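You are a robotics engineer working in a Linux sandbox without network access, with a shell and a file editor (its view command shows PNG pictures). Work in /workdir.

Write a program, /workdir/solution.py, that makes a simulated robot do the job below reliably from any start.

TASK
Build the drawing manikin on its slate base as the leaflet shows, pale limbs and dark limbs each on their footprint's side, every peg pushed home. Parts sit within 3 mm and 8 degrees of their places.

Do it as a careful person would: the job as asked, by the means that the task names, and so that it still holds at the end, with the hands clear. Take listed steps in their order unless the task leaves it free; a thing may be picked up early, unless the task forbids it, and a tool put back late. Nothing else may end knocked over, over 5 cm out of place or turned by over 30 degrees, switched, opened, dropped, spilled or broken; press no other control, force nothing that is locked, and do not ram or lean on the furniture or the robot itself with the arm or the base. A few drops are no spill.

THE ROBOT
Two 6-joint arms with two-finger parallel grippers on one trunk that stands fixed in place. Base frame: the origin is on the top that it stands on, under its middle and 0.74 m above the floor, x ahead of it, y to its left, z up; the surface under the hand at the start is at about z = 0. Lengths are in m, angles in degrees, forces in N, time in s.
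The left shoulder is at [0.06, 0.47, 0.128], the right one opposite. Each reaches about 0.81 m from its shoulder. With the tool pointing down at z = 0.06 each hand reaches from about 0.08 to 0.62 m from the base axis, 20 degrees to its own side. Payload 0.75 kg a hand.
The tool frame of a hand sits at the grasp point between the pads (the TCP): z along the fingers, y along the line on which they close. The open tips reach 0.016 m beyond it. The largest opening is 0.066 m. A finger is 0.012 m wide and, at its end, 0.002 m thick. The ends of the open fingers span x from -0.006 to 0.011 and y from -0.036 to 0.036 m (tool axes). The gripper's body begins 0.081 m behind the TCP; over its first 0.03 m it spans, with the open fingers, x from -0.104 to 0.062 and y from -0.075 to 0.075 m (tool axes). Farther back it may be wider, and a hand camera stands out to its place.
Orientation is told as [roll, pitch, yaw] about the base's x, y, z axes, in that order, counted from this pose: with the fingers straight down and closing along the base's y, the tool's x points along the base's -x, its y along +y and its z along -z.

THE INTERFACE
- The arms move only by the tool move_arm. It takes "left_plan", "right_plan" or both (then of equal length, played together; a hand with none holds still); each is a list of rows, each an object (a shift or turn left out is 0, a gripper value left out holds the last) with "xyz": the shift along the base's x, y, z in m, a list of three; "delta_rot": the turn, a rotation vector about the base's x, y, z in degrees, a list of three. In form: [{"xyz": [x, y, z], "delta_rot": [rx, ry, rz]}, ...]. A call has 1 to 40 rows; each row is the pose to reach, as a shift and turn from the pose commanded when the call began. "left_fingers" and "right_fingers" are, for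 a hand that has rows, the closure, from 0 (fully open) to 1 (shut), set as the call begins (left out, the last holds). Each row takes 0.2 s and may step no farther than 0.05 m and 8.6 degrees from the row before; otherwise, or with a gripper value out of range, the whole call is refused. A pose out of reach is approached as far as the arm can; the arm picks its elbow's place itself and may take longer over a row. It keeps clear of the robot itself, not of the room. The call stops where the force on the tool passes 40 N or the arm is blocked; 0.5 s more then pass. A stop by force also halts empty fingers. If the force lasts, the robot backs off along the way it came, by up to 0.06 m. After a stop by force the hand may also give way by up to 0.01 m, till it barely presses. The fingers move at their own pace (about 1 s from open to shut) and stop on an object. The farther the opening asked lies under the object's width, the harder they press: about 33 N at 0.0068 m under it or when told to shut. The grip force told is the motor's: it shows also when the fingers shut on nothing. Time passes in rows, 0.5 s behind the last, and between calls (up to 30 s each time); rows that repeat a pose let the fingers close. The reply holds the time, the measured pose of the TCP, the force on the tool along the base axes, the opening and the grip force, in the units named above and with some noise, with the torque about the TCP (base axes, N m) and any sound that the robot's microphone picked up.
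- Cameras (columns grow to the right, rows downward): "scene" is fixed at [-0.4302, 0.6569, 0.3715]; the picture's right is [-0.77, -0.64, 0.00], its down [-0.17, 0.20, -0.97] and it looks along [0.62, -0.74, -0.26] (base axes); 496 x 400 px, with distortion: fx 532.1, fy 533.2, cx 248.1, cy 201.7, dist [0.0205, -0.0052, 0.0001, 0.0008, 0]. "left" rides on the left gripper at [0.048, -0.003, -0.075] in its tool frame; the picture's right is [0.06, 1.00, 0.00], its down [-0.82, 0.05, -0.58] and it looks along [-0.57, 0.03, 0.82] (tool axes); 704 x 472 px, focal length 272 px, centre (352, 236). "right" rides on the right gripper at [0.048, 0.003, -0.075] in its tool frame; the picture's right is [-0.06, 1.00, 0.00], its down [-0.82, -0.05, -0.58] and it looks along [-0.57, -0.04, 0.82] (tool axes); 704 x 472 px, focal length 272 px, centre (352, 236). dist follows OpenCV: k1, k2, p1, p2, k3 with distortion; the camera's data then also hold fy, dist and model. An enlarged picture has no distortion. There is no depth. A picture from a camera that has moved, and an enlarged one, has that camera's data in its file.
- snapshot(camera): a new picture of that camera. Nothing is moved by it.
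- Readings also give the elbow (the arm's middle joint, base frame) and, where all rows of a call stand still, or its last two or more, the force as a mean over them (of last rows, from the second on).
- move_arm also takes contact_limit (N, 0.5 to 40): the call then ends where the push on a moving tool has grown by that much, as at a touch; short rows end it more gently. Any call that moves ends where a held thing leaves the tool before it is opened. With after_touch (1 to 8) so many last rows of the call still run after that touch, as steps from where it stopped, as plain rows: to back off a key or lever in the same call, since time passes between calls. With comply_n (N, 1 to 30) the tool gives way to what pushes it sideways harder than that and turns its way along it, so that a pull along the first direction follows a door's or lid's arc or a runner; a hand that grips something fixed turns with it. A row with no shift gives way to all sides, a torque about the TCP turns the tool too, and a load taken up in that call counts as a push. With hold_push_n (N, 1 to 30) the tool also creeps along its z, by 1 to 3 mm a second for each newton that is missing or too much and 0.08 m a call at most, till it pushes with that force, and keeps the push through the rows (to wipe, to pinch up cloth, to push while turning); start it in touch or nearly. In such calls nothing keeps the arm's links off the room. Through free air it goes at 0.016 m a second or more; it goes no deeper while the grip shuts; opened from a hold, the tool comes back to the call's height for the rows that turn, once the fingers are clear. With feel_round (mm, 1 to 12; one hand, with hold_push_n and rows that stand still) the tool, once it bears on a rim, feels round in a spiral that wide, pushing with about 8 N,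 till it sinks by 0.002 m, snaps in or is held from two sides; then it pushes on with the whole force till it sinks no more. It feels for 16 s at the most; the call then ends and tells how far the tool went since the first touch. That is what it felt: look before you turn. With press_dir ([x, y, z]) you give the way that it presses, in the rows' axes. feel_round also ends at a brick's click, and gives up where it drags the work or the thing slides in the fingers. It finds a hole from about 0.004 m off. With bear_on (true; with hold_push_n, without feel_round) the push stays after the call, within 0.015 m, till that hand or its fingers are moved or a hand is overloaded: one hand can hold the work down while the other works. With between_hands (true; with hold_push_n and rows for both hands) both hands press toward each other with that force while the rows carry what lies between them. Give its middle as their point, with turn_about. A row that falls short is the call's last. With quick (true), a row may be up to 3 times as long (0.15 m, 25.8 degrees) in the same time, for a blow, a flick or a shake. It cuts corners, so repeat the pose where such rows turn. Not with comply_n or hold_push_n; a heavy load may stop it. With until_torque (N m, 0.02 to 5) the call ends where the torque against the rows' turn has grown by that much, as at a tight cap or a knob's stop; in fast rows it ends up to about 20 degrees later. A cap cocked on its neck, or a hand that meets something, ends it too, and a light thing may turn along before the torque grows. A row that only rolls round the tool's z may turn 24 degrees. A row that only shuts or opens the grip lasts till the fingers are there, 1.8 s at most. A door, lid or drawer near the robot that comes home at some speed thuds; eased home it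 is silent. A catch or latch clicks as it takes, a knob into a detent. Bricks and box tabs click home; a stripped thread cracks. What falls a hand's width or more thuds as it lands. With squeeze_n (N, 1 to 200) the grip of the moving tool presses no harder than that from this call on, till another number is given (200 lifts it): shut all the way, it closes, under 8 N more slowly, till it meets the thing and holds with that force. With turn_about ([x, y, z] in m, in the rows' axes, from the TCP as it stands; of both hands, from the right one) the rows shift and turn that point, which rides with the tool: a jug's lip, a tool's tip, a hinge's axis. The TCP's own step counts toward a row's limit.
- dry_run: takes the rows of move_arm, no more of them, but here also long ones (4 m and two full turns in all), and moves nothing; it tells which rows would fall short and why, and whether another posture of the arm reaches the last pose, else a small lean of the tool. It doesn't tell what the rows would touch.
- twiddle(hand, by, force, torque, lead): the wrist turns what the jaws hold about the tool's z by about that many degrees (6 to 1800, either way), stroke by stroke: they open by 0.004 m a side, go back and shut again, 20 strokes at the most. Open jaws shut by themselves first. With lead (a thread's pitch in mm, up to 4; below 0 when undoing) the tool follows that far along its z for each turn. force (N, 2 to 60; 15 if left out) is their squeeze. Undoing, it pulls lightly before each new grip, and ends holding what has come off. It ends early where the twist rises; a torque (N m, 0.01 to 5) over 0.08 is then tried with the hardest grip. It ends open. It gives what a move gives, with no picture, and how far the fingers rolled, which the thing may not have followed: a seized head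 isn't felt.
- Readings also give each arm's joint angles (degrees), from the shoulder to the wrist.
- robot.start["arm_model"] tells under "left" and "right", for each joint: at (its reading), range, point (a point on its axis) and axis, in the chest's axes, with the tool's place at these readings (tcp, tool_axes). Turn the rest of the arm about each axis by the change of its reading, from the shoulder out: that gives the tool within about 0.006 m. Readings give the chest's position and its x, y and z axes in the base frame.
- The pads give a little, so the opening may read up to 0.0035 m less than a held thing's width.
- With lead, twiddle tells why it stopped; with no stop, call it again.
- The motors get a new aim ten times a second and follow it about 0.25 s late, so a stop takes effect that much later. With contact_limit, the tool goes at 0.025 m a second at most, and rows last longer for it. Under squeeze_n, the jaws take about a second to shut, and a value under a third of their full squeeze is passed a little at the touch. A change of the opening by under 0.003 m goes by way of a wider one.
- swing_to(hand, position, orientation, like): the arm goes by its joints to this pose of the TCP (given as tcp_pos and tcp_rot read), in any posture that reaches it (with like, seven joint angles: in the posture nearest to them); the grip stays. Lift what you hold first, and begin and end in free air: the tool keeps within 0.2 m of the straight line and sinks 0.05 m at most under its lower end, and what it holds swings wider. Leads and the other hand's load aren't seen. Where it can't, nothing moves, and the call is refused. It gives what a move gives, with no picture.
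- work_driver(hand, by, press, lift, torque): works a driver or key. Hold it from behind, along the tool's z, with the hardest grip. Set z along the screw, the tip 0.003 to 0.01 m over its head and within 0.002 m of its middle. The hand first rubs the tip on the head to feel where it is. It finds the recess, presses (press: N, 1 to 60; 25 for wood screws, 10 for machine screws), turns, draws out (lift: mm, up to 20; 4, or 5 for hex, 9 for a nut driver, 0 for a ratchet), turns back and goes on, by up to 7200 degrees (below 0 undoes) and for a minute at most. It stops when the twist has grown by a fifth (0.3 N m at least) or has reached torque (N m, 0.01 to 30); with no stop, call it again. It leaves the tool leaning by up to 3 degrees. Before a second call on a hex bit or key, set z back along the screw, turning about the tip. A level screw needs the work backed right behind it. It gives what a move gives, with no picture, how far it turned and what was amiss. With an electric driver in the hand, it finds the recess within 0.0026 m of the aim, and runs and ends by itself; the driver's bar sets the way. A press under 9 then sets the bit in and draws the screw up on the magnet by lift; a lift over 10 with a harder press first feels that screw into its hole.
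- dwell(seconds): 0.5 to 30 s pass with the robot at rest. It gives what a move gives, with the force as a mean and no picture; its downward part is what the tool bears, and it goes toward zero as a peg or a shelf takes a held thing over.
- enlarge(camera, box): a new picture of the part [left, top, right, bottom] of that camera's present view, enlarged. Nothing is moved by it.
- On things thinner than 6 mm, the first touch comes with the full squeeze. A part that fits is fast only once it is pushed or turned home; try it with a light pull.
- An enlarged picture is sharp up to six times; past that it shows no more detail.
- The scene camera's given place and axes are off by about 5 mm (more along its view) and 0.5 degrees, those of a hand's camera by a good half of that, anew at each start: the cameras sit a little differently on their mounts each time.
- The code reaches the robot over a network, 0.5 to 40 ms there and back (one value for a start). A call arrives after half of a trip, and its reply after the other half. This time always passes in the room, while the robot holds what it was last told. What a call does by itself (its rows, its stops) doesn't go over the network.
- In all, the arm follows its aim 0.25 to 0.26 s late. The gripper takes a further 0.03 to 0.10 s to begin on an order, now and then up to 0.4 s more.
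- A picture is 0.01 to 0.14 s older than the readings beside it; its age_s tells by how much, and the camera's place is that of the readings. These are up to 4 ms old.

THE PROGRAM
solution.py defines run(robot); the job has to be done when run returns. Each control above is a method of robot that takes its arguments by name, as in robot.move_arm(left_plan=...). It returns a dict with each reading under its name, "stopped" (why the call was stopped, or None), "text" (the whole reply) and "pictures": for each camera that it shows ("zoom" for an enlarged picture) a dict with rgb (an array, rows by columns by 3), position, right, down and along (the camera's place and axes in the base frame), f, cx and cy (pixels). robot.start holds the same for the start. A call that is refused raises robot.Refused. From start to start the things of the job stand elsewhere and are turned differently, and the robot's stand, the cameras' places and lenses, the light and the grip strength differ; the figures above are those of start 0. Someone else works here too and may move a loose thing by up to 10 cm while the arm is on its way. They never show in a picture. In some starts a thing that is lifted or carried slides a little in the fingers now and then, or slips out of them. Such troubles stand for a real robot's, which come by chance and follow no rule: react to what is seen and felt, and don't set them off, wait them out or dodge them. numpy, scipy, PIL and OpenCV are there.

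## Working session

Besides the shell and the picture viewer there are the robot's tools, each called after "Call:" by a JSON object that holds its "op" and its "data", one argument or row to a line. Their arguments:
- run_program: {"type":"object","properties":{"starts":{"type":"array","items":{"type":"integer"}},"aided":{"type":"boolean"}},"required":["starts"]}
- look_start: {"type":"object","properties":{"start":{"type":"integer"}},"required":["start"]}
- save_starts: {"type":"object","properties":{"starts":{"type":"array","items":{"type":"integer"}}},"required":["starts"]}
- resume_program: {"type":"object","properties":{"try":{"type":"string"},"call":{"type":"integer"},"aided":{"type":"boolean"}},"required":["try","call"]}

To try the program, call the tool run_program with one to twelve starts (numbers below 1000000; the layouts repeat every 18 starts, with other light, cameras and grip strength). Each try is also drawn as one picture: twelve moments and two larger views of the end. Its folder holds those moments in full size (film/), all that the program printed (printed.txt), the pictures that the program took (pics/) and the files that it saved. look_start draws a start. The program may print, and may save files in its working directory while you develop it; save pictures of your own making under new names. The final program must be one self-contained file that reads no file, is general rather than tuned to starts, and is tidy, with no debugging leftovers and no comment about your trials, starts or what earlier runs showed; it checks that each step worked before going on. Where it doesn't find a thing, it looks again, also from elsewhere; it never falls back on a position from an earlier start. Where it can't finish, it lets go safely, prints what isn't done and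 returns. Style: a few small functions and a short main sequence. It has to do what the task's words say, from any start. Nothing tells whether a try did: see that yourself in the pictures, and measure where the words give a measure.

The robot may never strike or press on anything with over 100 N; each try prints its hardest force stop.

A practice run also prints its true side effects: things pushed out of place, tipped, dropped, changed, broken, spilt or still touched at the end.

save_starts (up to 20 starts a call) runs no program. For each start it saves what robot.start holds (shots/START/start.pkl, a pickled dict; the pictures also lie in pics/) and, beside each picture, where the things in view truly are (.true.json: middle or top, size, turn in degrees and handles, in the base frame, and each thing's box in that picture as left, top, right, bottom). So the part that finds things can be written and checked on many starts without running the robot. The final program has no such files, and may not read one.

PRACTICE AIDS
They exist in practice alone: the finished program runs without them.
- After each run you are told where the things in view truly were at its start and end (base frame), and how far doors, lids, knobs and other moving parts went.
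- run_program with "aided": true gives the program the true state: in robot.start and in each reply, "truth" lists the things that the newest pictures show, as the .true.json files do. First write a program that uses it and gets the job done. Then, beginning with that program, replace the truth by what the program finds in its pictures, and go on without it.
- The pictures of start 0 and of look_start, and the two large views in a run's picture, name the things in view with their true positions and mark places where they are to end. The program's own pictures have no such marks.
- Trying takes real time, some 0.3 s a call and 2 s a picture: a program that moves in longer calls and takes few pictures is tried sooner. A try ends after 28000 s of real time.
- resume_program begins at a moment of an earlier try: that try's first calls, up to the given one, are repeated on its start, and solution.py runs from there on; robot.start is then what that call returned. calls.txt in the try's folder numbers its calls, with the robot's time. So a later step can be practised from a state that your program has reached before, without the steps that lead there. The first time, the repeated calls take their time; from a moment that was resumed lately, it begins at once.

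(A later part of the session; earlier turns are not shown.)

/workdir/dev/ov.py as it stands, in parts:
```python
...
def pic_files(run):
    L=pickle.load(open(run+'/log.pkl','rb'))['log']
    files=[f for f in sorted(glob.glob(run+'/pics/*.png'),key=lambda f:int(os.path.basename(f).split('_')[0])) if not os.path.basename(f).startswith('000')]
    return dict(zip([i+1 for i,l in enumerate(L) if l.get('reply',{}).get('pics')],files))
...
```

Call:
{"op": "run_program", "data": {
  "starts": [200,202,203,205,206,208,210,212,213,214,215,216]
}}

```text
start 200: the program ran to its end; ended at 881 s after 681 calls; force stops 0; side effects: none; picture: runs/049_start200/film.png
truly, at the start (base frame, m): manikin base middle [0.158, -0.058, 0.015], turned -88.0 degrees; pale manikin upper arm middle [0.127, 0.187, 0.022], turned 99.0 degrees; pale manikin forearm middle [0.192, 0.122, 0.042], turned -81.0 degrees; pale manikin hand middle [0.073, 0.176, 0.028], turned -81.0 degrees; dark manikin upper arm middle [0.119, -0.273, 0.022], turned -94.0 degrees; dark manikin forearm middle [0.179, -0.204, 0.042], turned -94.0 degrees; dark manikin hand middle [0.064, -0.267, 0.028], turned 86.0 degrees; manikin pelvis middle [0.22, 0.268, 0.039], turned -81.0 degrees; pale manikin foot middle [0.073, 0.109, 0.027], turned -81.0 degrees; pale manikin shin middle [0.197, 0.189, 0.051], turned -81.0 degrees; pale manikin thigh middle [0.256, 0.137, 0.053], turned -81.0 degrees; dark manikin foot middle [0.059, -0.199, 0.027], turned -94.0 degrees; dark manikin shin middle [0.189, -0.27, 0.051], turned -94.0 degrees; dark manikin thigh middle [0.244, -0.214, 0.053], turned -94.0 degrees; manikin chest middle [0.218, -0.347, 0.045], turned -4.0 degrees; manikin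 neck middle [0.061, 0.249, 0.023], turned -81.0 degrees
truly, at the end (base frame, m): manikin base middle [0.158, -0.058, 0.015], turned -88.0 degrees; pale manikin upper arm middle [0.157, 0.011, 0.303], turned 91.0 degrees; pale manikin forearm middle [0.156, 0.04, 0.338], turned -64.0 degrees; pale manikin hand middle [0.156, 0.038, 0.38], turned -88.0 degrees; dark manikin upper arm middle [0.16, -0.127, 0.303], turned -89.0 degrees; dark manikin forearm middle [0.16, -0.156, 0.338], turned -170.0 degrees; dark manikin hand middle [0.16, -0.154, 0.38], turned 91.0 degrees; manikin pelvis middle [0.158, -0.058, 0.231], turned -89.0 degrees; pale manikin foot middle [0.148, -0.041, 0.04], turned -89.0 degrees; pale manikin shin middle [0.158, -0.041, 0.09], turned -85.0 degrees; pale manikin thigh middle [0.158, -0.041, 0.167], turned -77.0 degrees; dark manikin foot middle [0.149, -0.075, 0.04], turned -89.0 degrees; dark manikin shin middle [0.159, -0.075, 0.09], turned -60.0 degrees; dark manikin thigh middle [0.159, -0.075, 0.167], turned -42.0 degrees; manikin chest middle [0.158, -0.058, 0.287], turned -89.0 degrees; manikin neck middle [0.158, -0.058, 0.327], turned -176.0 degrees

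start 202: the program ran to its end; ended at 921 s after 665 calls; force stops 0; side effects: none; picture: runs/049_start202/film.png
truly, at the start (base frame, m): manikin base middle [0.17, 0.041, 0.015], turned -73.0 degrees; pale manikin upper arm middle [0.1, 0.257, 0.022], turned 89.0 degrees; pale manikin forearm middle [0.153, 0.182, 0.042], turned -91.0 degrees; pale manikin hand middle [0.045, 0.257, 0.028], turned -91.0 degrees; dark manikin forearm middle [0.193, -0.127, 0.042], turned -83.0 degrees; dark manikin hand middle [0.093, -0.213, 0.028], turned 97.0 degrees; manikin pelvis middle [0.207, 0.321, 0.039], turned -91.0 degrees; pale manikin foot middle [0.033, 0.19, 0.027], turned -91.0 degrees; pale manikin shin middle [0.17, 0.246, 0.051], turned -91.0 degrees; pale manikin thigh middle [0.218, 0.185, 0.053], turned -91.0 degrees; dark manikin foot middle [0.075, -0.147, 0.027], turned -83.0 degrees; dark manikin shin middle [0.216, -0.19, 0.051], turned -83.0 degrees; dark manikin thigh middle [0.258, -0.124, 0.053], turned -83.0 degrees; manikin chest middle [0.26, -0.26, 0.045], turned 7.0 degrees; manikin neck middle [0.047, 0.33, 0.023], turned -91.0 degrees; manikin head middle [0.102, -0.285, 0.031], turned -83.0 degrees
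truly, at the end (base frame, m): manikin base middle [0.17, 0.042, 0.015], turned -73.0 degrees; pale manikin upper arm middle [0.149, 0.107, 0.303], turned 108.0 degrees; pale manikin forearm middle [0.141, 0.135, 0.338], turned -20.0 degrees; pale manikin hand middle [0.141, 0.133, 0.38], turned -72.0 degrees; dark manikin upper arm middle [0.191, -0.024, 0.303], turned -72.0 degrees; dark manikin forearm middle [0.2, -0.052, 0.338], turned -106.0 degrees; dark manikin hand middle [0.199, -0.049, 0.38], turned 104.0 degrees; manikin pelvis middle [0.17, 0.042, 0.231], turned -72.0 degrees; pale manikin foot middle [0.155, 0.055, 0.04], turned -73.0 degrees; pale manikin shin middle [0.165, 0.058, 0.09], turned -100.0 degrees; pale manikin thigh middle [0.165, 0.058, 0.167], turned -126.0 degrees; dark manikin foot middle [0.165, 0.023, 0.04], turned -73.0 degrees; dark manikin shin middle [0.175, 0.025, 0.09], turned -31.0 degrees; dark manikin thigh middle [0.175, 0.025, 0.167], turned -24.0 degrees; manikin chest middle [0.17, 0.042, 0.287], turned -72.0 degrees; manikin neck middle [0.17, 0.042, 0.327], turned 73.0 degrees
the dark upper arm is not where it was

start 203: the program ran to its end; ended at 877 s after 638 calls; force stops 0; side effects: none; picture: runs/049_start203/film.png
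truly, at the start (base frame, m): manikin base middle [0.18, 0.04, 0.015], turned -102.0 degrees; pale manikin upper arm middle [0.09, 0.264, 0.022], turned 95.0 degrees; pale manikin forearm middle [0.151, 0.195, 0.042], turned -85.0 degrees; pale manikin hand middle [0.035, 0.258, 0.028], turned -85.0 degrees; dark manikin upper arm middle [0.15, -0.192, 0.022], turned -83.0 degrees; dark manikin forearm middle [0.196, -0.112, 0.042], turned -83.0 degrees; dark manikin hand middle [0.095, -0.197, 0.028], turned 97.0 degrees; pale manikin foot middle [0.031, 0.19, 0.027], turned -85.0 degrees; pale manikin shin middle [0.16, 0.261, 0.051], turned -85.0 degrees; pale manikin thigh middle [0.215, 0.205, 0.053], turned -85.0 degrees; dark manikin foot middle [0.077, -0.132, 0.027], turned -83.0 degrees; dark manikin shin middle [0.218, -0.175, 0.051], turned -83.0 degrees; dark manikin thigh middle [0.261, -0.11, 0.053], turned -83.0 degrees; manikin chest middle [0.262, -0.246, 0.045], turned 7.0 degrees; manikin neck middle [0.029, 0.331, 0.023], turned -85.0 degrees; manikin head middle [0.103, -0.269, 0.031], turned -83.0 degrees
truly, at the end (base frame, m): manikin base middle [0.18, 0.04, 0.015], turned -102.0 degrees; pale manikin upper arm middle [0.195, 0.108, 0.303], turned 78.0 degrees; pale manikin forearm middle [0.201, 0.136, 0.338], turned -108.0 degrees; pale manikin hand middle [0.2, 0.134, 0.38], turned -102.0 degrees; dark manikin upper arm middle [0.165, -0.027, 0.303], turned -102.0 degrees; dark manikin forearm middle [0.159, -0.055, 0.338], turned -108.0 degrees; dark manikin hand middle [0.16, -0.053, 0.38], turned 76.0 degrees; manikin pelvis middle [0.18, 0.041, 0.231], turned -102.0 degrees; pale manikin foot middle [0.174, 0.059, 0.04],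 turned -102.0 degrees; pale manikin shin middle [0.183, 0.057, 0.09], turned -88.0 degrees; pale manikin thigh middle [0.183, 0.057, 0.167], turned -84.0 degrees; dark manikin foot middle [0.166, 0.026, 0.04], turned -102.0 degrees; dark manikin shin middle [0.176, 0.024, 0.09], turned -71.0 degrees; dark manikin thigh middle [0.176, 0.024, 0.167], turned -52.0 degrees; manikin chest middle [0.18, 0.041, 0.287], turned -102.0 degrees; manikin neck middle [0.18, 0.041, 0.327], turned 97.0 degrees

start 205: the program ran to its end; ended at 963 s after 684 calls; force stops 0; side effects: none; picture: runs/049_start205/film.png
truly, at the start (base frame, m): manikin base middle [0.169, 0.004, 0.015], turned -108.0 degrees; pale manikin upper arm middle [0.123, 0.245, 0.022], turned 102.0 degrees; pale manikin forearm middle [0.191, 0.183, 0.042], turned -78.0 degrees; pale manikin hand middle [0.069, 0.232, 0.028], turned -78.0 degrees; dark manikin upper arm middle [0.122, -0.222, 0.022], turned -87.0 degrees; dark manikin forearm middle [0.173, -0.146, 0.042], turned -87.0 degrees; dark manikin hand middle [0.067, -0.224, 0.028], turned 93.0 degrees; manikin pelvis middle [0.213, 0.331, 0.039], turned -78.0 degrees; pale manikin shin middle [0.193, 0.25, 0.051], turned -78.0 degrees; pale manikin thigh middle [0.254, 0.201, 0.053], turned -78.0 degrees; dark manikin foot middle [0.054, -0.157, 0.027], turned -87.0 degrees; dark manikin shin middle [0.192, -0.21, 0.051], turned -87.0 degrees; dark manikin thigh middle [0.238, -0.147, 0.053], turned -87.0 degrees; manikin chest middle [0.231, -0.283, 0.045], turned 3.0 degrees; manikin neck middle [0.055, 0.304, 0.023], turned -78.0 degrees; manikin head middle [0.071, -0.297, 0.031], turned -87.0 degrees
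truly, at the end (base frame, m): manikin base middle [0.169, 0.004, 0.015], turned -108.0 degrees; pale manikin upper arm middle [0.191, 0.07, 0.303], turned 72.0 degrees; pale manikin forearm middle [0.199, 0.097, 0.338], turned -73.0 degrees; pale manikin hand middle [0.199, 0.095, 0.38], turned -108.0 degrees; dark manikin upper arm middle [0.148, -0.061, 0.303], turned -108.0 degrees; dark manikin forearm middle [0.139, -0.089, 0.338], turned -109.0 degrees; dark manikin hand middle [0.14, -0.087, 0.38], turned 71.0 degrees; manikin pelvis middle [0.169, 0.004, 0.231], turned -108.0 degrees; pale manikin foot middle [0.165, 0.023, 0.04], turned -108.0 degrees; pale manikin shin middle [0.174, 0.02, 0.09], turned -99.0 degrees; pale manikin thigh middle [0.174, 0.02, 0.167], turned -95.0 degrees; dark manikin foot middle [0.154, -0.009, 0.04], turned -108.0 degrees; dark manikin shin middle [0.164, -0.012, 0.09], turned -68.0 degrees; dark manikin thigh middle [0.164, -0.012, 0.167], turned -55.0 degrees; manikin chest middle [0.169, 0.004, 0.287], turned -108.0 degrees; manikin neck middle [0.169, 0.004, 0.327], turned 42.0 degrees
the dark foot is not where it was

start 206: the program ran to its end; ended at 872 s after 653 calls; force stops 0; side effects: none; picture: runs/049_start206/film.png
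truly, at the start (base frame, m): manikin base middle [0.176, 0.009, 0.015], turned -107.0 degrees; pale manikin upper arm middle [0.11, 0.235, 0.022], turned 96.0 degrees; pale manikin forearm middle [0.172, 0.167, 0.042], turned -84.0 degrees; pale manikin hand middle [0.056, 0.228, 0.028], turned -84.0 degrees; dark manikin upper arm middle [0.131, -0.204, 0.022], turned -95.0 degrees; dark manikin forearm middle [0.192, -0.135, 0.042], turned -95.0 degrees; dark manikin hand middle [0.076, -0.198, 0.028], turned 85.0 degrees; manikin pelvis middle [0.208, 0.311, 0.039], turned -84.0 degrees; pale manikin foot middle [0.053, 0.16, 0.027], turned -84.0 degrees; pale manikin shin middle [0.181, 0.233, 0.051], turned -84.0 degrees; pale manikin thigh middle [0.237, 0.178, 0.053], turned -84.0 degrees; dark manikin shin middle [0.201, -0.201, 0.051], turned -95.0 degrees; dark manikin thigh middle [0.256, -0.145, 0.053], turned -95.0 degrees; manikin chest middle [0.23, -0.279, 0.045], turned -5.0 degrees; manikin neck middle [0.048, 0.3, 0.023], turned -84.0 degrees; manikin head middle [0.07, -0.27, 0.031], turned -95.0 degrees
truly, at the end (base frame, m): manikin base middle [0.176, 0.009, 0.015], turned -107.0 degrees; pale manikin upper arm middle [0.196, 0.075, 0.303], turned 73.0 degrees; pale manikin forearm middle [0.205, 0.103, 0.338], turned -90.0 degrees; pale manikin hand middle [0.204, 0.1, 0.38], turned -106.0 degrees; dark manikin upper arm middle [0.155, -0.057, 0.303], turned -107.0 degrees; dark manikin forearm middle [0.147, -0.084, 0.338], turned -119.0 degrees; dark manikin hand middle [0.148, -0.082, 0.38], turned 73.0 degrees; manikin pelvis middle [0.176, 0.009, 0.231], turned -107.0 degrees; pale manikin foot middle [0.171, 0.028, 0.04],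 turned -107.0 degrees; pale manikin shin middle [0.181, 0.025, 0.09], turned -101.0 degrees; pale manikin thigh middle [0.181, 0.026, 0.167], turned -92.0 degrees; dark manikin foot middle [0.161, -0.004, 0.04], turned -107.0 degrees; dark manikin shin middle [0.171, -0.007, 0.09], turned -91.0 degrees; dark manikin thigh middle [0.171, -0.007, 0.167], turned -97.0 degrees; manikin chest middle [0.176, 0.009, 0.287], turned -107.0 degrees; manikin neck middle [0.176, 0.009, 0.327], turned 27.0 degrees

start 208: the program ran to its end; ended at 931 s after 677 calls; force stops 0; side effects: none; picture: runs/049_start208/film.png
truly, at the start (base frame, m): manikin base middle [0.162, -0.059, 0.015], turned -102.0 degrees; pale manikin upper arm middle [0.137, 0.212, 0.022], turned 81.0 degrees; pale manikin forearm middle [0.18, 0.131, 0.042], turned -99.0 degrees; pale manikin hand middle [0.083, 0.219, 0.028], turned -99.0 degrees; dark manikin upper arm middle [0.128, -0.281, 0.022], turned -95.0 degrees; dark manikin hand middle [0.073, -0.274, 0.028], turned 85.0 degrees; manikin pelvis middle [0.251, 0.261, 0.039], turned -99.0 degrees; pale manikin foot middle [0.062, 0.155, 0.027], turned -99.0 degrees; pale manikin shin middle [0.205, 0.193, 0.051], turned -99.0 degrees; pale manikin thigh middle [0.245, 0.125, 0.053], turned -99.0 degrees; dark manikin foot middle [0.069, -0.207, 0.027], turned -95.0 degrees; dark manikin shin middle [0.198, -0.278, 0.051], turned -95.0 degrees; dark manikin thigh middle [0.253, -0.223, 0.053], turned -95.0 degrees; manikin chest middle [0.227, -0.356, 0.045], turned -5.0 degrees; manikin neck middle [0.094, 0.291, 0.023], turned -99.0 degrees; manikin head middle [0.067, -0.347, 0.031], turned -95.0 degrees
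truly, at the end (base frame, m): manikin base middle [0.162, -0.059, 0.015], turned -102.0 degrees; pale manikin upper arm middle [0.176, 0.008, 0.303], turned 79.0 degrees; pale manikin forearm middle [0.182, 0.036, 0.338], turned -94.0 degrees; pale manikin hand middle [0.182, 0.034, 0.38], turned -101.0 degrees; dark manikin upper arm middle [0.149, -0.127, 0.303], turned -101.0 degrees; dark manikin forearm middle [0.144, -0.155, 0.338], turned -59.0 degrees; dark manikin hand middle [0.144, -0.153, 0.38], turned 79.0 degrees; manikin pelvis middle [0.163, -0.059, 0.231], turned -101.0 degrees; pale manikin foot middle [0.156, -0.041, 0.04], turned -102.0 degrees; pale manikin shin middle [0.166, -0.043, 0.09], turned -104.0 degrees; pale manikin thigh middle [0.166, -0.043, 0.167], turned -117.0 degrees; dark manikin foot middle [0.149, -0.074, 0.04], turned -101.0 degrees; dark manikin shin middle [0.159, -0.076, 0.09], turned -81.0 degrees; dark manikin thigh middle [0.159, -0.076, 0.167], turned -57.0 degrees; manikin chest middle [0.163, -0.059, 0.287], turned -101.0 degrees; manikin neck middle [0.163, -0.059, 0.327], turned 17.0 degrees
the chest is not where it was

start 210: the program ran to its end; ended at 965 s after 748 calls; force stops 0; side effects: none; picture: runs/049_start210/film.png
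truly, at the start (base frame, m): manikin base middle [0.21, -0.058, 0.015], turned -75.0 degrees; pale manikin upper arm middle [0.104, 0.188, 0.022], turned 99.0 degrees; pale manikin forearm middle [0.17, 0.124, 0.042], turned -81.0 degrees; pale manikin hand middle [0.05, 0.178, 0.028], turned -81.0 degrees; dark manikin upper arm middle [0.132, -0.281, 0.022], turned -91.0 degrees; dark manikin forearm middle [0.189, -0.208, 0.042], turned -91.0 degrees; dark manikin hand middle [0.077, -0.278, 0.028], turned 89.0 degrees; manikin pelvis middle [0.197, 0.27, 0.039], turned -81.0 degrees; pale manikin foot middle [0.05, 0.11, 0.027], turned -81.0 degrees; pale manikin shin middle [0.174, 0.19, 0.051], turned -81.0 degrees; pale manikin thigh middle [0.233, 0.139, 0.053], turned -81.0 degrees; dark manikin foot middle [0.069, -0.211, 0.027], turned -91.0 degrees; dark manikin shin middle [0.202, -0.274, 0.051], turned -91.0 degrees; dark manikin thigh middle [0.254, -0.215, 0.053], turned -91.0 degrees; manikin chest middle [0.235, -0.35, 0.045], turned -1.0 degrees; manikin neck middle [0.038, 0.25, 0.023], turned -81.0 degrees
truly, at the end (base frame, m): manikin base middle [0.21, -0.058, 0.015], turned -75.0 degrees; pale manikin upper arm middle [0.193, 0.008, 0.303], turned 105.0 degrees; pale manikin forearm middle [0.186, 0.036, 0.338], turned -67.0 degrees; pale manikin hand middle [0.186, 0.034, 0.38], turned -75.0 degrees; dark manikin upper arm middle [0.228, -0.125, 0.303], turned -75.0 degrees; dark manikin forearm middle [0.235, -0.153, 0.338], turned -119.0 degrees; dark manikin hand middle [0.235, -0.151, 0.38], turned 102.0 degrees; manikin pelvis middle [0.21, -0.058, 0.231], turned -75.0 degrees; pale manikin foot middle [0.196, -0.044, 0.04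], turned -76.0 degrees; pale manikin shin middle [0.206, -0.041, 0.09], turned -91.0 degrees; pale manikin thigh middle [0.206, -0.041, 0.167], turned -92.0 degrees; dark manikin foot middle [0.205, -0.077, 0.04], turned -75.0 degrees; dark manikin shin middle [0.214, -0.074, 0.09], turned -40.0 degrees; dark manikin thigh middle [0.214, -0.074, 0.167], turned -30.0 degrees; manikin chest middle [0.21, -0.058, 0.287], turned -75.0 degrees; manikin neck middle [0.21, -0.058, 0.327], turned -168.0 degrees

start 212: the program ran to its end; ended at 977 s after 722 calls; force stops 0; side effects: none; picture: runs/049_start212/film.png
truly, at the start (base frame, m): manikin base middle [0.167, 0.006, 0.015], turned -64.0 degrees; pale manikin upper arm middle [0.109, 0.226, 0.022], turned 87.0 degrees; pale manikin forearm middle [0.161, 0.149, 0.042], turned -93.0 degrees; pale manikin hand middle [0.054, 0.226, 0.028], turned -93.0 degrees; dark manikin upper arm middle [0.104, -0.237, 0.022], turned -77.0 degrees; dark manikin forearm middle [0.141, -0.153, 0.042], turned -77.0 degrees; dark manikin hand middle [0.05, -0.247, 0.028], turned 103.0 degrees; manikin pelvis middle [0.217, 0.287, 0.039], turned -93.0 degrees; pale manikin foot middle [0.041, 0.16, 0.027], turned -93.0 degrees; pale manikin shin middle [0.179, 0.214, 0.051], turned -93.0 degrees; pale manikin thigh middle [0.226, 0.151, 0.053], turned -93.0 degrees; dark manikin foot middle [0.025, -0.184, 0.027], turned -77.0 degrees; dark manikin shin middle [0.17, -0.213, 0.051], turned -77.0 degrees; dark manikin thigh middle [0.206, -0.143, 0.053], turned -77.0 degrees; manikin chest middle [0.221, -0.278, 0.045], turned 13.0 degrees; manikin neck middle [0.057, 0.299, 0.023], turned -93.0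 degrees
truly, at the end (base frame, m): manikin base middle [0.167, 0.006, 0.015], turned -64.0 degrees; pale manikin upper arm middle [0.137, 0.068, 0.303], turned 116.0 degrees; pale manikin forearm middle [0.125, 0.094, 0.338], turned -71.0 degrees; pale manikin hand middle [0.126, 0.092, 0.38], turned -64.0 degrees; dark manikin upper arm middle [0.198, -0.056, 0.303], turned -64.0 degrees; dark manikin forearm middle [0.211, -0.082, 0.338], turned -82.0 degrees; dark manikin hand middle [0.209, -0.08, 0.38], turned 115.0 degrees; manikin pelvis middle [0.168, 0.006, 0.231], turned -64.0 degrees; pale manikin foot middle [0.151, 0.017, 0.04], turned -63.0 degrees; pale manikin shin middle [0.16, 0.021, 0.09], turned -105.0 degrees; pale manikin thigh middle [0.16, 0.021, 0.167], turned -88.0 degrees; dark manikin foot middle [0.166, -0.014, 0.04], turned -64.0 degrees; dark manikin shin middle [0.175, -0.01, 0.09], turned -20.0 degrees; dark manikin thigh middle [0.175, -0.01, 0.167], turned -21.0 degrees; manikin chest middle [0.168, 0.006, 0.287], turned -64.0 degrees; manikin neck middle [0.168, 0.006, 0.327], turned 10.0 degrees

start 213: the program ran to its end; ended at 935 s after 737 calls; force stops 0; side effects: none; picture: runs/049_start213/film.png
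truly, at the start (base frame, m): manikin base middle [0.214, -0.057, 0.015], turned -52.0 degrees; pale manikin upper arm middle [0.099, 0.215, 0.022], turned 85.0 degrees; pale manikin forearm middle [0.148, 0.137, 0.042], turned -95.0 degrees; pale manikin hand middle [0.044, 0.218, 0.028], turned -95.0 degrees; dark manikin upper arm middle [0.121, -0.275, 0.022], turned -90.0 degrees; dark manikin hand middle [0.066, -0.273, 0.028], turned 90.0 degrees; manikin pelvis middle [0.209, 0.272, 0.039], turned -95.0 degrees; pale manikin foot middle [0.028, 0.152, 0.027], turned -95.0 degrees; pale manikin shin middle [0.168, 0.2, 0.051], turned -95.0 degrees; pale manikin thigh middle [0.213, 0.136, 0.053], turned -95.0 degrees; dark manikin foot middle [0.056, -0.206, 0.027], turned -90.0 degrees; dark manikin shin middle [0.191, -0.266, 0.051], turned -90.0 degrees; dark manikin thigh middle [0.241, -0.206, 0.053], turned -90.0 degrees; manikin chest middle [0.226, -0.341, 0.045], turned 0.0 degrees; manikin neck middle [0.05, 0.29, 0.023], turned -95.0 degrees; manikin head middle [0.066, -0.346, 0.031], turned -90.0 degrees
truly, at the end (base frame, m): manikin base middle [0.214, -0.057, 0.015], turned -52.0 degrees; pale manikin upper arm middle [0.172, -0.003, 0.303], turned 128.0 degrees; pale manikin forearm middle [0.154, 0.02, 0.338], turned -82.0 degrees; pale manikin hand middle [0.155, 0.019, 0.38], turned -52.0 degrees; dark manikin upper arm middle [0.257, -0.111, 0.303], turned -52.0 degrees; dark manikin forearm middle [0.275, -0.133, 0.338], turned -112.0 degrees; dark manikin hand middle [0.274, -0.132, 0.38], turned 127.0 degrees; manikin pelvis middle [0.214, -0.057, 0.231], turned -52.0 degrees; pale manikin foot middle [0.196, -0.05, 0.04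], turned -51.0 degrees; pale manikin shin middle [0.204, -0.043, 0.09], turned -99.0 degrees; pale manikin thigh middle [0.204, -0.043, 0.167], turned -80.0 degrees; dark manikin foot middle [0.217, -0.076, 0.04], turned -52.0 degrees; dark manikin shin middle [0.225, -0.07, 0.09], turned -21.0 degrees; dark manikin thigh middle [0.225, -0.07, 0.167], turned -1.0 degrees; manikin chest middle [0.214, -0.057, 0.287], turned -52.0 degrees; manikin neck middle [0.214, -0.057, 0.327], turned 34.0 degrees

start 214: the program ran to its end; ended at 1005 s after 841 calls; force stops 0; side effects: none; picture: runs/049_start214/film.png
truly, at the start (base frame, m): manikin base middle [0.162, -0.041, 0.015], turned -64.0 degrees; pale manikin upper arm middle [0.138, 0.168, 0.022], turned 91.0 degrees; pale manikin forearm middle [0.194, 0.095, 0.042], turned -89.0 degrees; pale manikin hand middle [0.083, 0.166, 0.028], turned -89.0 degrees; dark manikin upper arm middle [0.113, -0.269, 0.022], turned -85.0 degrees; dark manikin forearm middle [0.162, -0.191, 0.042], turned -85.0 degrees; dark manikin hand middle [0.058, -0.272, 0.028], turned 95.0 degrees; manikin pelvis middle [0.242, 0.236, 0.039], turned -89.0 degrees; pale manikin foot middle [0.074, 0.098, 0.027], turned -89.0 degrees; pale manikin shin middle [0.208, 0.16, 0.051], turned -89.0 degrees; pale manikin thigh middle [0.259, 0.101, 0.053], turned -89.0 degrees; dark manikin foot middle [0.042, -0.206, 0.027], turned -85.0 degrees; dark manikin shin middle [0.182, -0.255, 0.051], turned -85.0 degrees; dark manikin thigh middle [0.227, -0.191, 0.053], turned -85.0 degrees; manikin chest middle [0.223, -0.326, 0.045], turned 5.0 degrees; manikin neck middle [0.082, 0.238, 0.023], turned -89.0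 degrees
truly, at the end (base frame, m): manikin base middle [0.162, -0.041, 0.015], turned -64.0 degrees; pale manikin upper arm middle [0.132, 0.021, 0.303], turned 116.0 degrees; pale manikin forearm middle [0.12, 0.047, 0.338], turned -123.0 degrees; pale manikin hand middle [0.121, 0.045, 0.38], turned -63.0 degrees; dark manikin upper arm middle [0.193, -0.103, 0.303], turned -64.0 degrees; dark manikin forearm middle [0.205, -0.129, 0.338], turned -76.0 degrees; dark manikin hand middle [0.205, -0.126, 0.38], turned 111.0 degrees; manikin pelvis middle [0.162, -0.041, 0.231], turned -64.0 degrees; pale manikin foot middle [0.146, -0.03, 0.04], turned -65.0 degrees; pale manikin shin middle [0.155, -0.025, 0.09], turned -104.0 degrees; pale manikin thigh middle [0.155, -0.025, 0.167], turned -93.0 degrees; dark manikin foot middle [0.161, -0.06, 0.04], turned -64.0 degrees; dark manikin shin middle [0.17, -0.056, 0.09], turned -25.0 degrees; dark manikin thigh middle [0.17, -0.056, 0.167], turned -13.0 degrees; manikin chest middle [0.162, -0.041, 0.287], turned -64.0 degrees; manikin neck middle [0.162, -0.041, 0.327], turned 26.0 degrees
the pale upper arm is not where it was

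start 215: the program ran to its end; ended at 879 s after 647 calls; force stops 0; side effects: none; picture: runs/049_start215/film.png
truly, at the start (base frame, m): manikin base middle [0.167, 0.028, 0.015], turned -88.0 degrees; pale manikin upper arm middle [0.103, 0.271, 0.022], turned 100.0 degrees; pale manikin forearm middle [0.17, 0.208, 0.042], turned -80.0 degrees; pale manikin hand middle [0.049, 0.26, 0.028], turned -80.0 degrees; dark manikin upper arm middle [0.1, -0.173, 0.022], turned -88.0 degrees; dark manikin forearm middle [0.153, -0.098, 0.042], turned -88.0 degrees; dark manikin hand middle [0.045, -0.173, 0.028], turned 92.0 degrees; manikin pelvis middle [0.195, 0.355, 0.039], turned -80.0 degrees; pale manikin foot middle [0.051, 0.192, 0.027], turned -80.0 degrees; pale manikin shin middle [0.174, 0.275, 0.051], turned -80.0 degrees; pale manikin thigh middle [0.234, 0.224, 0.053], turned -80.0 degrees; dark manikin foot middle [0.033, -0.106, 0.027], turned -88.0 degrees; dark manikin shin middle [0.17, -0.162, 0.051], turned -88.0 degrees; dark manikin thigh middle [0.218, -0.101, 0.053], turned -88.0 degrees; manikin chest middle [0.207, -0.236, 0.045], turned 2.0 degrees; manikin neck middle [0.037, 0.332, 0.023], turned -80.0 degrees
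truly, at the end (base frame, m): manikin base middle [0.167, 0.028, 0.015], turned -88.0 degrees; pale manikin upper arm middle [0.164, 0.097, 0.303], turned 92.0 degrees; pale manikin forearm middle [0.163, 0.126, 0.338], turned -71.0 degrees; pale manikin hand middle [0.163, 0.123, 0.38], turned -87.0 degrees; dark manikin upper arm middle [0.169, -0.041, 0.303], turned -88.0 degrees; dark manikin forearm middle [0.17, -0.07, 0.338], turned -50.0 degrees; dark manikin hand middle [0.17, -0.067, 0.38], turned 92.0 degrees; manikin pelvis middle [0.167, 0.028, 0.231], turned -88.0 degrees; pale manikin foot middle [0.156, 0.044, 0.04], turned -88.0 degrees; pale manikin shin middle [0.166, 0.045, 0.09], turned -100.0 degrees; pale manikin thigh middle [0.166, 0.045, 0.167], turned -81.0 degrees; dark manikin foot middle [0.158, 0.01, 0.04], turned -88.0 degrees; dark manikin shin middle [0.168, 0.011, 0.09], turned -63.0 degrees; dark manikin thigh middle [0.167, 0.011, 0.167], turned -73.0 degrees; manikin chest middle [0.167, 0.028, 0.287], turned -88.0 degrees; manikin neck middle [0.167, 0.028, 0.327], turned 179.0 degrees

start 216: the program ran to its end; ended at 955 s after 718 calls; force stops 0; side effects: none; picture: runs/049_start216/film.png
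truly, at the start (base frame, m): manikin base middle [0.185, -0.041, 0.015], turned -71.0 degrees; pale manikin upper arm middle [0.122, 0.189, 0.022], turned 100.0 degrees; pale manikin forearm middle [0.188, 0.126, 0.042], turned -80.0 degrees; pale manikin hand middle [0.068, 0.178, 0.028], turned -80.0 degrees; dark manikin upper arm middle [0.096, -0.269, 0.022], turned -91.0 degrees; dark manikin forearm middle [0.152, -0.196, 0.042], turned -91.0 degrees; dark manikin hand middle [0.041, -0.266, 0.028], turned 89.0 degrees; manikin pelvis middle [0.214, 0.272, 0.039], turned -80.0 degrees; pale manikin shin middle [0.192, 0.192, 0.051], turned -80.0 degrees; pale manikin thigh middle [0.251, 0.141, 0.053], turned -80.0 degrees; dark manikin foot middle [0.032, -0.199, 0.027], turned -91.0 degrees; dark manikin shin middle [0.166, -0.261, 0.051], turned -91.0 degrees; dark manikin thigh middle [0.217, -0.201, 0.053], turned -91.0 degrees; manikin chest middle [0.2, -0.336, 0.045], turned -1.0 degrees; manikin neck middle [0.055, 0.25, 0.023], turned -80.0 degrees; manikin head middle [0.04, -0.339, 0.031], turned -91.0 degrees
truly, at the end (base frame, m): manikin base middle [0.185, -0.041, 0.015], turned -71.0 degrees; pale manikin upper arm middle [0.162, 0.025, 0.303], turned 109.0 degrees; pale manikin forearm middle [0.153, 0.052, 0.338], turned -49.0 degrees; pale manikin hand middle [0.154, 0.05, 0.38], turned -72.0 degrees; dark manikin upper arm middle [0.207, -0.106, 0.303], turned -71.0 degrees; dark manikin forearm middle [0.217, -0.133, 0.338], turned -99.0 degrees; dark manikin hand middle [0.216, -0.131, 0.38], turned 108.0 degrees; manikin pelvis middle [0.185, -0.041, 0.231], turned -71.0 degrees; pale manikin foot middle [0.17, -0.028, 0.04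], turned -71.0 degrees; pale manikin shin middle [0.18, -0.025, 0.09], turned -83.0 degrees; pale manikin thigh middle [0.18, -0.025, 0.167], turned -81.0 degrees; dark manikin foot middle [0.181, -0.06, 0.04], turned -71.0 degrees; dark manikin shin middle [0.191, -0.057, 0.09], turned -43.0 degrees; dark manikin thigh middle [0.191, -0.057, 0.167], turned -56.0 degrees; manikin chest middle [0.185, -0.041, 0.287], turned -71.0 degrees; manikin neck middle [0.185, -0.041, 0.327], turned -174.0 degrees
the right hand falls short
```

```bash
cd /workdir && cmp solution.py runs/049_start216/solution.py && echo same; python3 - <<'E'
import glob,cv2,numpy as np,os
# start: base x,y,yaw | pale forearm | pale hand x,y,yaw | dark forearm | dark hand x,y,yaw
D={200:(158,-58,-88,156,40,156,38,-88,160,-156,160,-154,91),202:(170,42,-73,141,135,141,133,-72,200,-52,199,-49,104),
203:(180,40,-102,201,136,200,134,-102,159,-55,160,-53,76),205:(169,4,-108,199,97,199,95,-108,139,-89,140,-87,71),
206:(176,9,-107,205,103,204,100,-106,147,-84,148,-82,73),208:(162,-59,-102,182,36,182,34,-101,144,-155,144,-153,79),
210:(210,-58,-75,186,36,186,34,-75,235,-153,235,-151,102),212:(167,6,-64,125,94,126,92,-64,211,-82,209,-80,115),
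213:(214,-57,-52,154,20,155,19,-52,275,-133,274,-132,127),214:(162,-41,-64,120,47,121,45,-63,205,-129,205,-126,111),
215:(167,28,-88,163,126,163,123,-87,170,-70,170,-67,92),216:(185,-41,-71,153,52,154,50,-72,217,-133,216,-131,108)}
ims=[]
for s,v in D.items():
    v=np.array(v,float);u=np.array([np.cos(np.radians(v[2])),np.sin(np.radians(v[2]))])
    e=[np.linalg.norm(v[i:i+2]-v[:2]-k*u) for i,k in((3,-97),(5,-94.6),(8,97),(10,94.6))]
    print(s,'mm %.1f'%max(e),'deg',max(abs(v[7]-v[2]),abs(v[12]-180-v[2])),end=' | ')
    F=sorted(glob.glob(f'runs/049_start{s}/pics/*.png'),key=lambda f:int(os.path.basename(f).split('_')[0]))
    im=cv2.resize(cv2.imread(F[-4])[::-1,::-1][:,190:514],(200,291));cv2.putText(im,str(s),(3,14),0,.5,(0,255,255));ims.append(im)
cv2.imwrite('/tmp/heads.png',np.vstack([np.hstack(ims[:6]),np.hstack(ims[6:])]))
E
cat runs/049*/printed.txt
```

```text
same
200 mm 2.0 deg 1.0 | 202 mm 2.1 deg 3.0 | 203 mm 1.5 deg 2.0 | 205 mm 1.3 deg 1.0 | 206 mm 1.4 deg 1.0 | 208 mm 2.4 deg 1.0 | 210 mm 1.7 deg 3.0 | 212 mm 1.7 deg 1.0 | 213 mm 1.8 deg 1.0 | 214 mm 1.5 deg 5.0 | 215 mm 1.2 deg 1.0 | 216 mm 1.6 deg 1.0 | the dark upper arm is not where it was
the dark foot is not where it was
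the chest is not where it was
the pale upper arm is not where it was
the right hand falls short
```

View /tmp/heads.png

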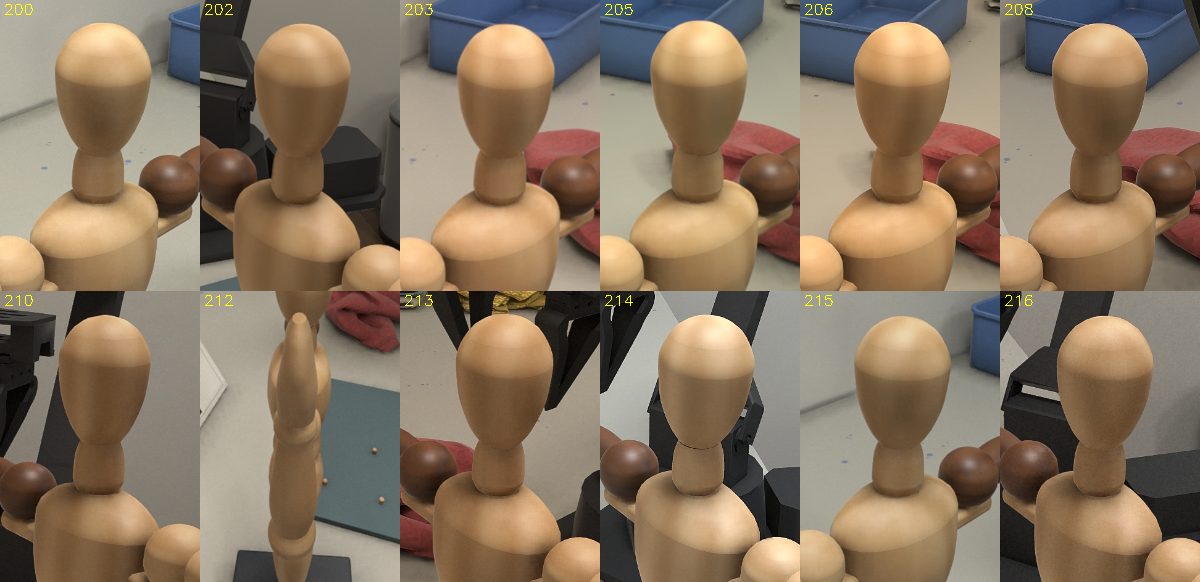

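View /workdir/runs/049_start216/film.png

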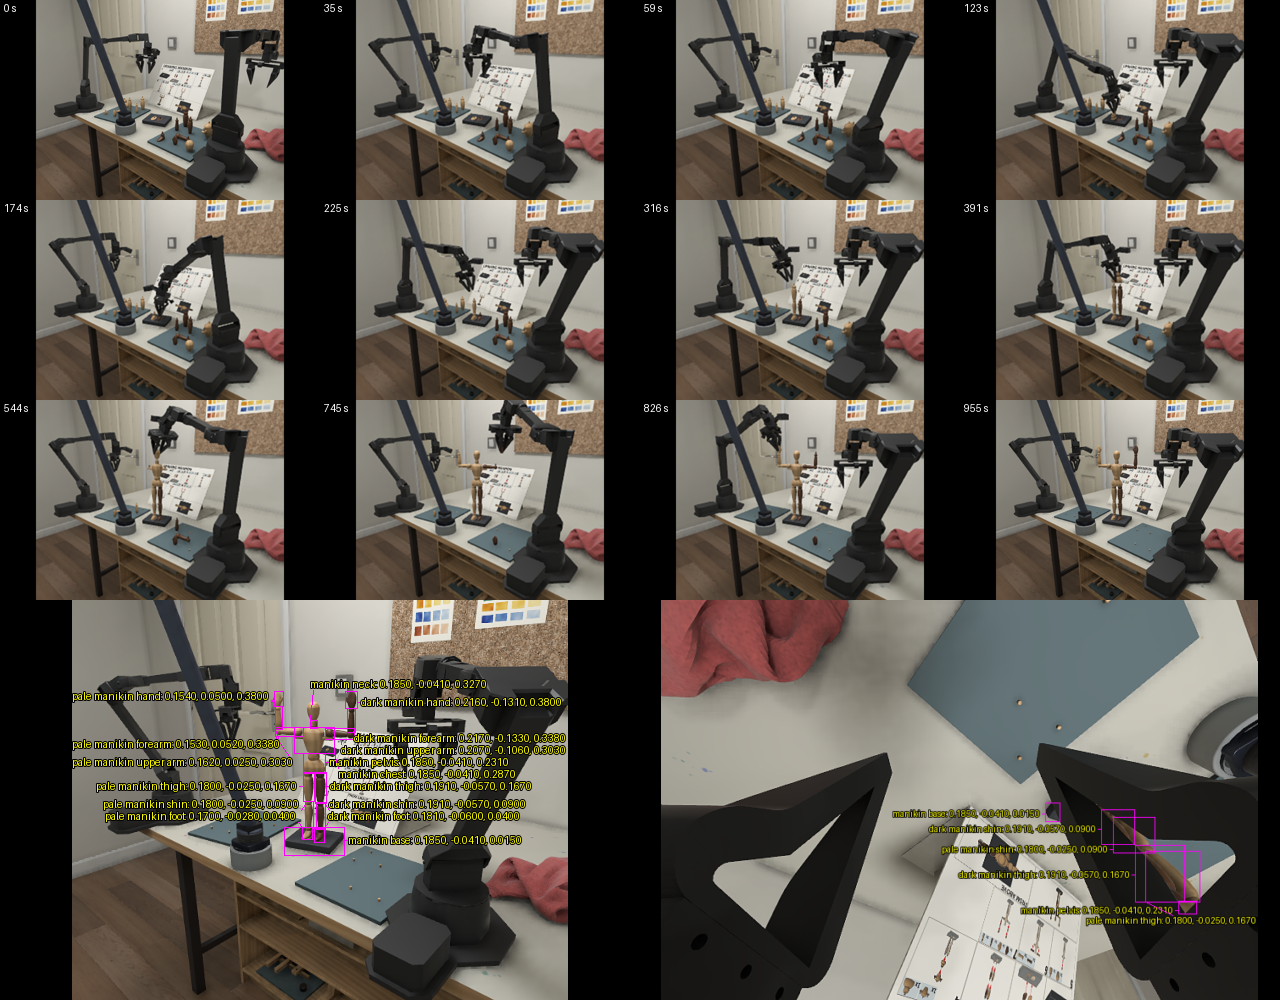

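```bash
cd /workdir && python3 - <<'E'
import glob,cv2,numpy as np,os
F=sorted(glob.glob('runs/049_start212/pics/*.png'),key=lambda f:int(os.path.basename(f).split('_')[0]))
cv2.imwrite('/tmp/h212.png',np.hstack([cv2.resize(cv2.imread(F[i])[::-1,::-1],(420,282)) for i in (-8,-2)]))
E
cmp solution.py bak/solution_049_clean.py && tail -8 solution.py
```

```text
def run(robot):
    bench = Bench(robot)
    persist(robot, bench, get_ready, build)
    persist(robot, bench, withdraw)
    if bench.undone():
        print("Not in place:", ", ".join(part.name for part in bench.undone()))
```

View /tmp/h212.png

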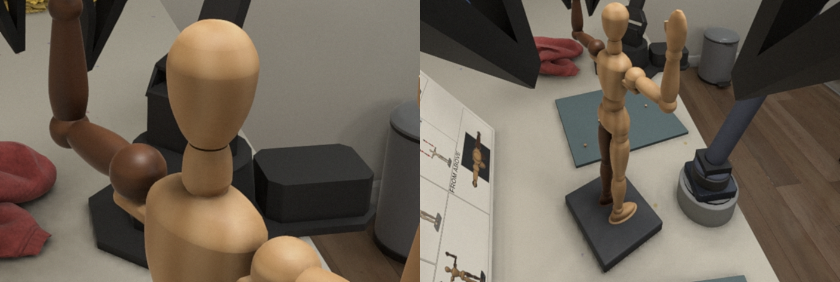

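```bash
cd /workdir && python3 - <<'E'
import glob,cv2,numpy as np,os,re,sys
sys.path.insert(0,'dev');from ov import pic_files
def cell(f,t):
    im=cv2.imread(f)[::-1,::-1][150:370,250:450].copy();cv2.putText(im,t,(3,14),0,.5,(0,255,255));return im
F=sorted(glob.glob('runs/049_start212/pics/*.png'),key=lambda f:int(os.path.basename(f).split('_')[0]));ims=[cell(F[-8],'212')]
for r in ('045_start158','045_start176','044_start140','043_start122','045_start160'):
    s=open(f'runs/{r}/dbg.txt').read().split('===== head')[-1].split('=====')[0];n=int(re.findall(r'\[(\d+)\] check',s)[-1])
    ims.append(cell(pic_files('runs/'+r)[n],r[-3:]+(' snap' if 'snap' in s else '')))
cv2.imwrite('/tmp/h212b.png',np.hstack(ims))
s=''.join(l.split()[3][0] for l in open('runs/049_start212/calls.txt'));P=re.split('m?d+',s);print(len(P));print(*P[9:12],sep='\n')
E
```

```text
17
memmemmmmsememmmmmmmmmmmmmmeee
mmemmemmmmmsememmmmmmmmmmmmmmmmmmmmemmmmmeeememmmmmmmmmmmmmmmmeeememmmmmmmmmmmmmmeee
memmemmmmmmmmmsememmmmmmemmmmmemmmmeee
```

View /tmp/h212b.png

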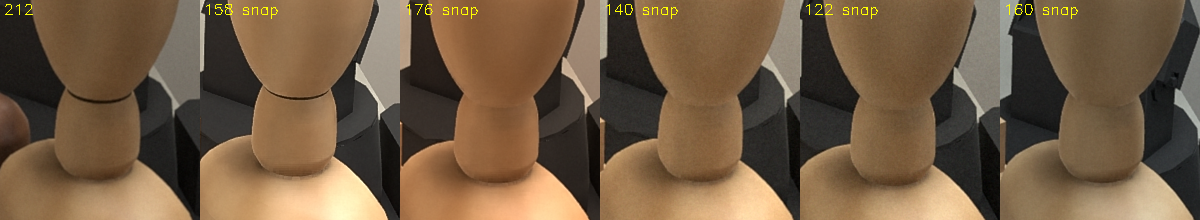

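```bash
cd /workdir; cmp solution.py bak/solution_049_clean.py && echo clean; sed -n '/===== head/,/===== pale upper/p' runs/045_start158/dbg.txt | grep -v -E "route|locate|costs|grasp|figure|width" | cut -c1-105 | tail -32; python3 - <<'E'
import re
for s in (200,202,203,205,206,208,210,212,213,214,215,216):
    t=''.join(l.split()[3][0] for l in open(f'runs/049_start{s}/calls.txt'))
    print(s,[(m.start()+1,m.end()) for m in re.finditer(r'(?<=eee)m+s?em{7,}(?=eee)',t)],end='; ')
E
```

```text
clean
[359] ===== head 359
[361] grip right 40.00 [  60.37   -2.29  142.24   21.69   75.93 -158.27] [80.36  1.51 71.16 -6.13 67.25  
[374] held [-0.29  0.09 -0.1   0.18 -0.78 -0.33] 0.85
[376] held [ 0.2  -0.04 -0.41  1.07 -0.05 -0.76] 0.80
[377] down [ 0.28  0.47 13.41 -0.12  0.1   0.24] 0.00 [2.2, 16.5, 11.2] 
[378] down [ 0.26 -0.2  10.55 -0.05 -0.25 -0.04] 0.00 [2.4, 13.0, 7.3] 
[379] down [-0.27  0.43  9.07  0.3   0.11  0.03] 0.00 [2.5, 15.9, 11.5] 
[380] down [-0.4  -0.55  7.25 -0.27 -0.    0.08] 0.00 [0.7, 1.3, 3.0] 
[381] down [-0.34 -0.18  7.23  0.46 -0.02 -0.15] 0.00 [3.1, 15.2, 11.7] 
[382] down [-0.27  0.39  6.86  0.25 -0.03  0.19] 0.90 [-2.4, -11.3, -4.4] 
[383] down [ 0.66 -0.02  5.64 -0.09 -0.07 -0.13] 1.80 [-0.9, -10.2, -2.4] 
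[384] down [ 0.12  0.83  5.75  0.15  0.01 -0.11] 0.00 [2.1, 9.9, 7.4] 
[385] down [-0.35  0.02  5.65  0.3   0.12 -0.09] 2.10 [1.0, 10.5, 10.1] 
[386] down [ 0.34  0.66  3.95  0.04 -0.03  0.02] 4.20 [-2.0, -5.2, 6.7] 
[387] down [-0.33  0.05  3.95  0.19  0.09  0.14] 4.20 [1.4, 11.9, 16.3] 
[388] down [-0.5  -0.53  3.92  0.39  0.09 -0.2 ] 6.30 [2.2, 7.5, 14.3] 
[389] down [ 0.07  0.77 -3.46 -0.72  0.26 -0.19] 8.40 [0.1, 6.1, 18.8] 
[390] down [-0.56  0.28 -4.79 -0.37  0.05 -0.07] 4.20 [2.9, 13.3, 14.4] 
[392] held [-3.91  0.   -6.5  -0.83  5.03  1.33] 0.83
[400] check [ 0.63  0.22  2.33 -0.35  0.38  0.07] 0.84 0.84  pp(0.0,0.0,0.2,0.1) ph(2.3,-0.4,0.2,0.0)
[400] RESEAT
[406] down [ 0.09  0.07  2.51 -0.56 -0.09  0.07] 0.00 [-0.4, -5.1, 1.8] 
[407] down [-0.02  0.28  1.86 -0.15 -0.09  0.11] 2.10 [-2.3, 7.6, 1.9] 
[408] down [-0.22  0.6   1.85 -0.25 -0.1   0.02] 2.10 [0.8, -3.0, 4.2] 
[409] down [-0.54 -0.88 -0.84 -0.38  0.04  0.03] 4.20 [-1.1, 4.2, 5.2] 
[410] down [-0.43  1.38 -0.74 -0.15 -0.07  0.04] 4.20 [3.0, -10.2, 14.7] 
[411] NOTE move_arm {'heard': 'snap'}
[411] down [ 0.75 -0.43 -4.7  -0.19  0.02  0.01] 6.30 [0.6, -3.4, 14.9] 
[419] check [ 0.65  0.02  0.53 -0.17  0.46 -0.02] 0.77 0.82  pp(0.0,0.0,0.2,-0.0) ph(0.5,-0.2,0.3,-0.0)
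[419] ===== pale upper arm 419
200 []; 202 []; 203 []; 205 [(433, 448)]; 206 []; 208 []; 210 []; 212 [(411, 428), (432, 447), (643, 658), (708, 718)]; 213 []; 214 []; 215 []; 216 [(565, 577), (690, 705)]; 
```

```bash
cd /workdir && awk 'NR>=410 && NR<=449 {printf "%s:%.1f%s ", $1, $2-p, substr($4,1,1)} {p=$2}' runs/049_start212/calls.txt
```

```text
410:0.1e 411:3.2m 412:0.1e 413:2.6m 414:0.7m 415:0.9m 416:0.7m 417:2.1m 418:1.0m 419:0.7m 420:0.7m 421:0.8m 422:0.7m 423:1.0m 424:0.9m 425:1.9m 426:2.0m 427:1.1m 428:2.2m 429:0.1e 430:0.3e 431:0.0e 432:3.4m 433:0.1e 434:2.6m 435:0.8m 436:0.7m 437:2.1m 438:1.0m 439:0.7m 440:0.8m 441:0.8m 442:0.8m 443:1.0m 444:1.9m 445:1.9m 446:1.3m 447:2.2m 448:0.0e 449:0.3e 
```

```bash
cd /workdir && cat > solution.py <<'E'
def run(robot):
    print({k: v for k, v in robot.start.items() if k in ("t", "heard", "right_width", "right_grip_force", "left_width", "left_grip_force")})
E
```

```text
(no output)
```

Call:
{"op": "resume_program", "data": {
  "try": "049_start212",
  "call": 442
}}

```text
start 212: the program ran to its end; ended at 615 s after 0 calls; force stops 0; side effects: doll head is still touched; picture: runs/050_start212/film.png
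truly, at the start (base frame, m): manikin base middle [0.167, 0.006, 0.015], turned -64.0 degrees; pale manikin upper arm middle [0.109, 0.226, 0.022], turned 87.0 degrees; pale manikin forearm middle [0.161, 0.149, 0.042], turned -93.0 degrees; pale manikin hand middle [0.054, 0.226, 0.028], turned -93.0 degrees; dark manikin upper arm middle [0.104, -0.237, 0.022], turned -77.0 degrees; dark manikin forearm middle [0.141, -0.153, 0.042], turned -77.0 degrees; dark manikin hand middle [0.05, -0.247, 0.028], turned 103.0 degrees; manikin pelvis middle [0.217, 0.287, 0.039], turned -93.0 degrees; pale manikin foot middle [0.041, 0.16, 0.027], turned -93.0 degrees; pale manikin shin middle [0.179, 0.214, 0.051], turned -93.0 degrees; pale manikin thigh middle [0.226, 0.151, 0.053], turned -93.0 degrees; dark manikin foot middle [0.025, -0.184, 0.027], turned -77.0 degrees; dark manikin shin middle [0.17, -0.213, 0.051], turned -77.0 degrees; dark manikin thigh middle [0.206, -0.143, 0.053], turned -77.0 degrees; manikin chest middle [0.221, -0.278, 0.045], turned 13.0 degrees; manikin neck middle [0.057, 0.299, 0.023], turned -93.0 degrees
truly, at the end (base frame, m): manikin base middle [0.167, 0.006, 0.015], turned -64.0 degrees; pale manikin upper arm middle [0.109, 0.225, 0.022], turned 87.0 degrees; pale manikin forearm middle [0.161, 0.149, 0.042], turned -93.0 degrees; pale manikin hand middle [0.054, 0.226, 0.028], turned -93.0 degrees; dark manikin upper arm middle [0.103, -0.237, 0.022], turned -77.0 degrees; dark manikin forearm middle [0.141, -0.153, 0.042], turned -77.0 degrees; dark manikin hand middle [0.049, -0.247, 0.028], turned 103.0 degrees; manikin pelvis middle [0.168, 0.006, 0.231], turned -64.0 degrees; pale manikin foot middle [0.151, 0.017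, 0.04], turned -63.0 degrees; pale manikin shin middle [0.16, 0.021, 0.09], turned -105.0 degrees; pale manikin thigh middle [0.16, 0.021, 0.167], turned -88.0 degrees; dark manikin foot middle [0.166, -0.014, 0.04], turned -64.0 degrees; dark manikin shin middle [0.175, -0.009, 0.09], turned -20.0 degrees; dark manikin thigh middle [0.175, -0.009, 0.167], turned -21.0 degrees; manikin chest middle [0.168, 0.006, 0.287], turned -64.0 degrees; manikin neck middle [0.168, 0.006, 0.327], turned 10.0 degrees
{'t': 614.8, 'left_width': 0.0297, 'left_grip_force': 22.7, 'right_width': 0.0485, 'right_grip_force': 0.0, 'heard': 'snap'}
```

```bash
cd /workdir && cp bak/solution_049_clean.py solution.py
```

```text
(no output)
```

```bash
cd /workdir && cmp solution.py runs/049_start212/solution.py && python3 -c "import solution; print('final file in place', callable(solution.run))"
```

```text
final file in place True
```

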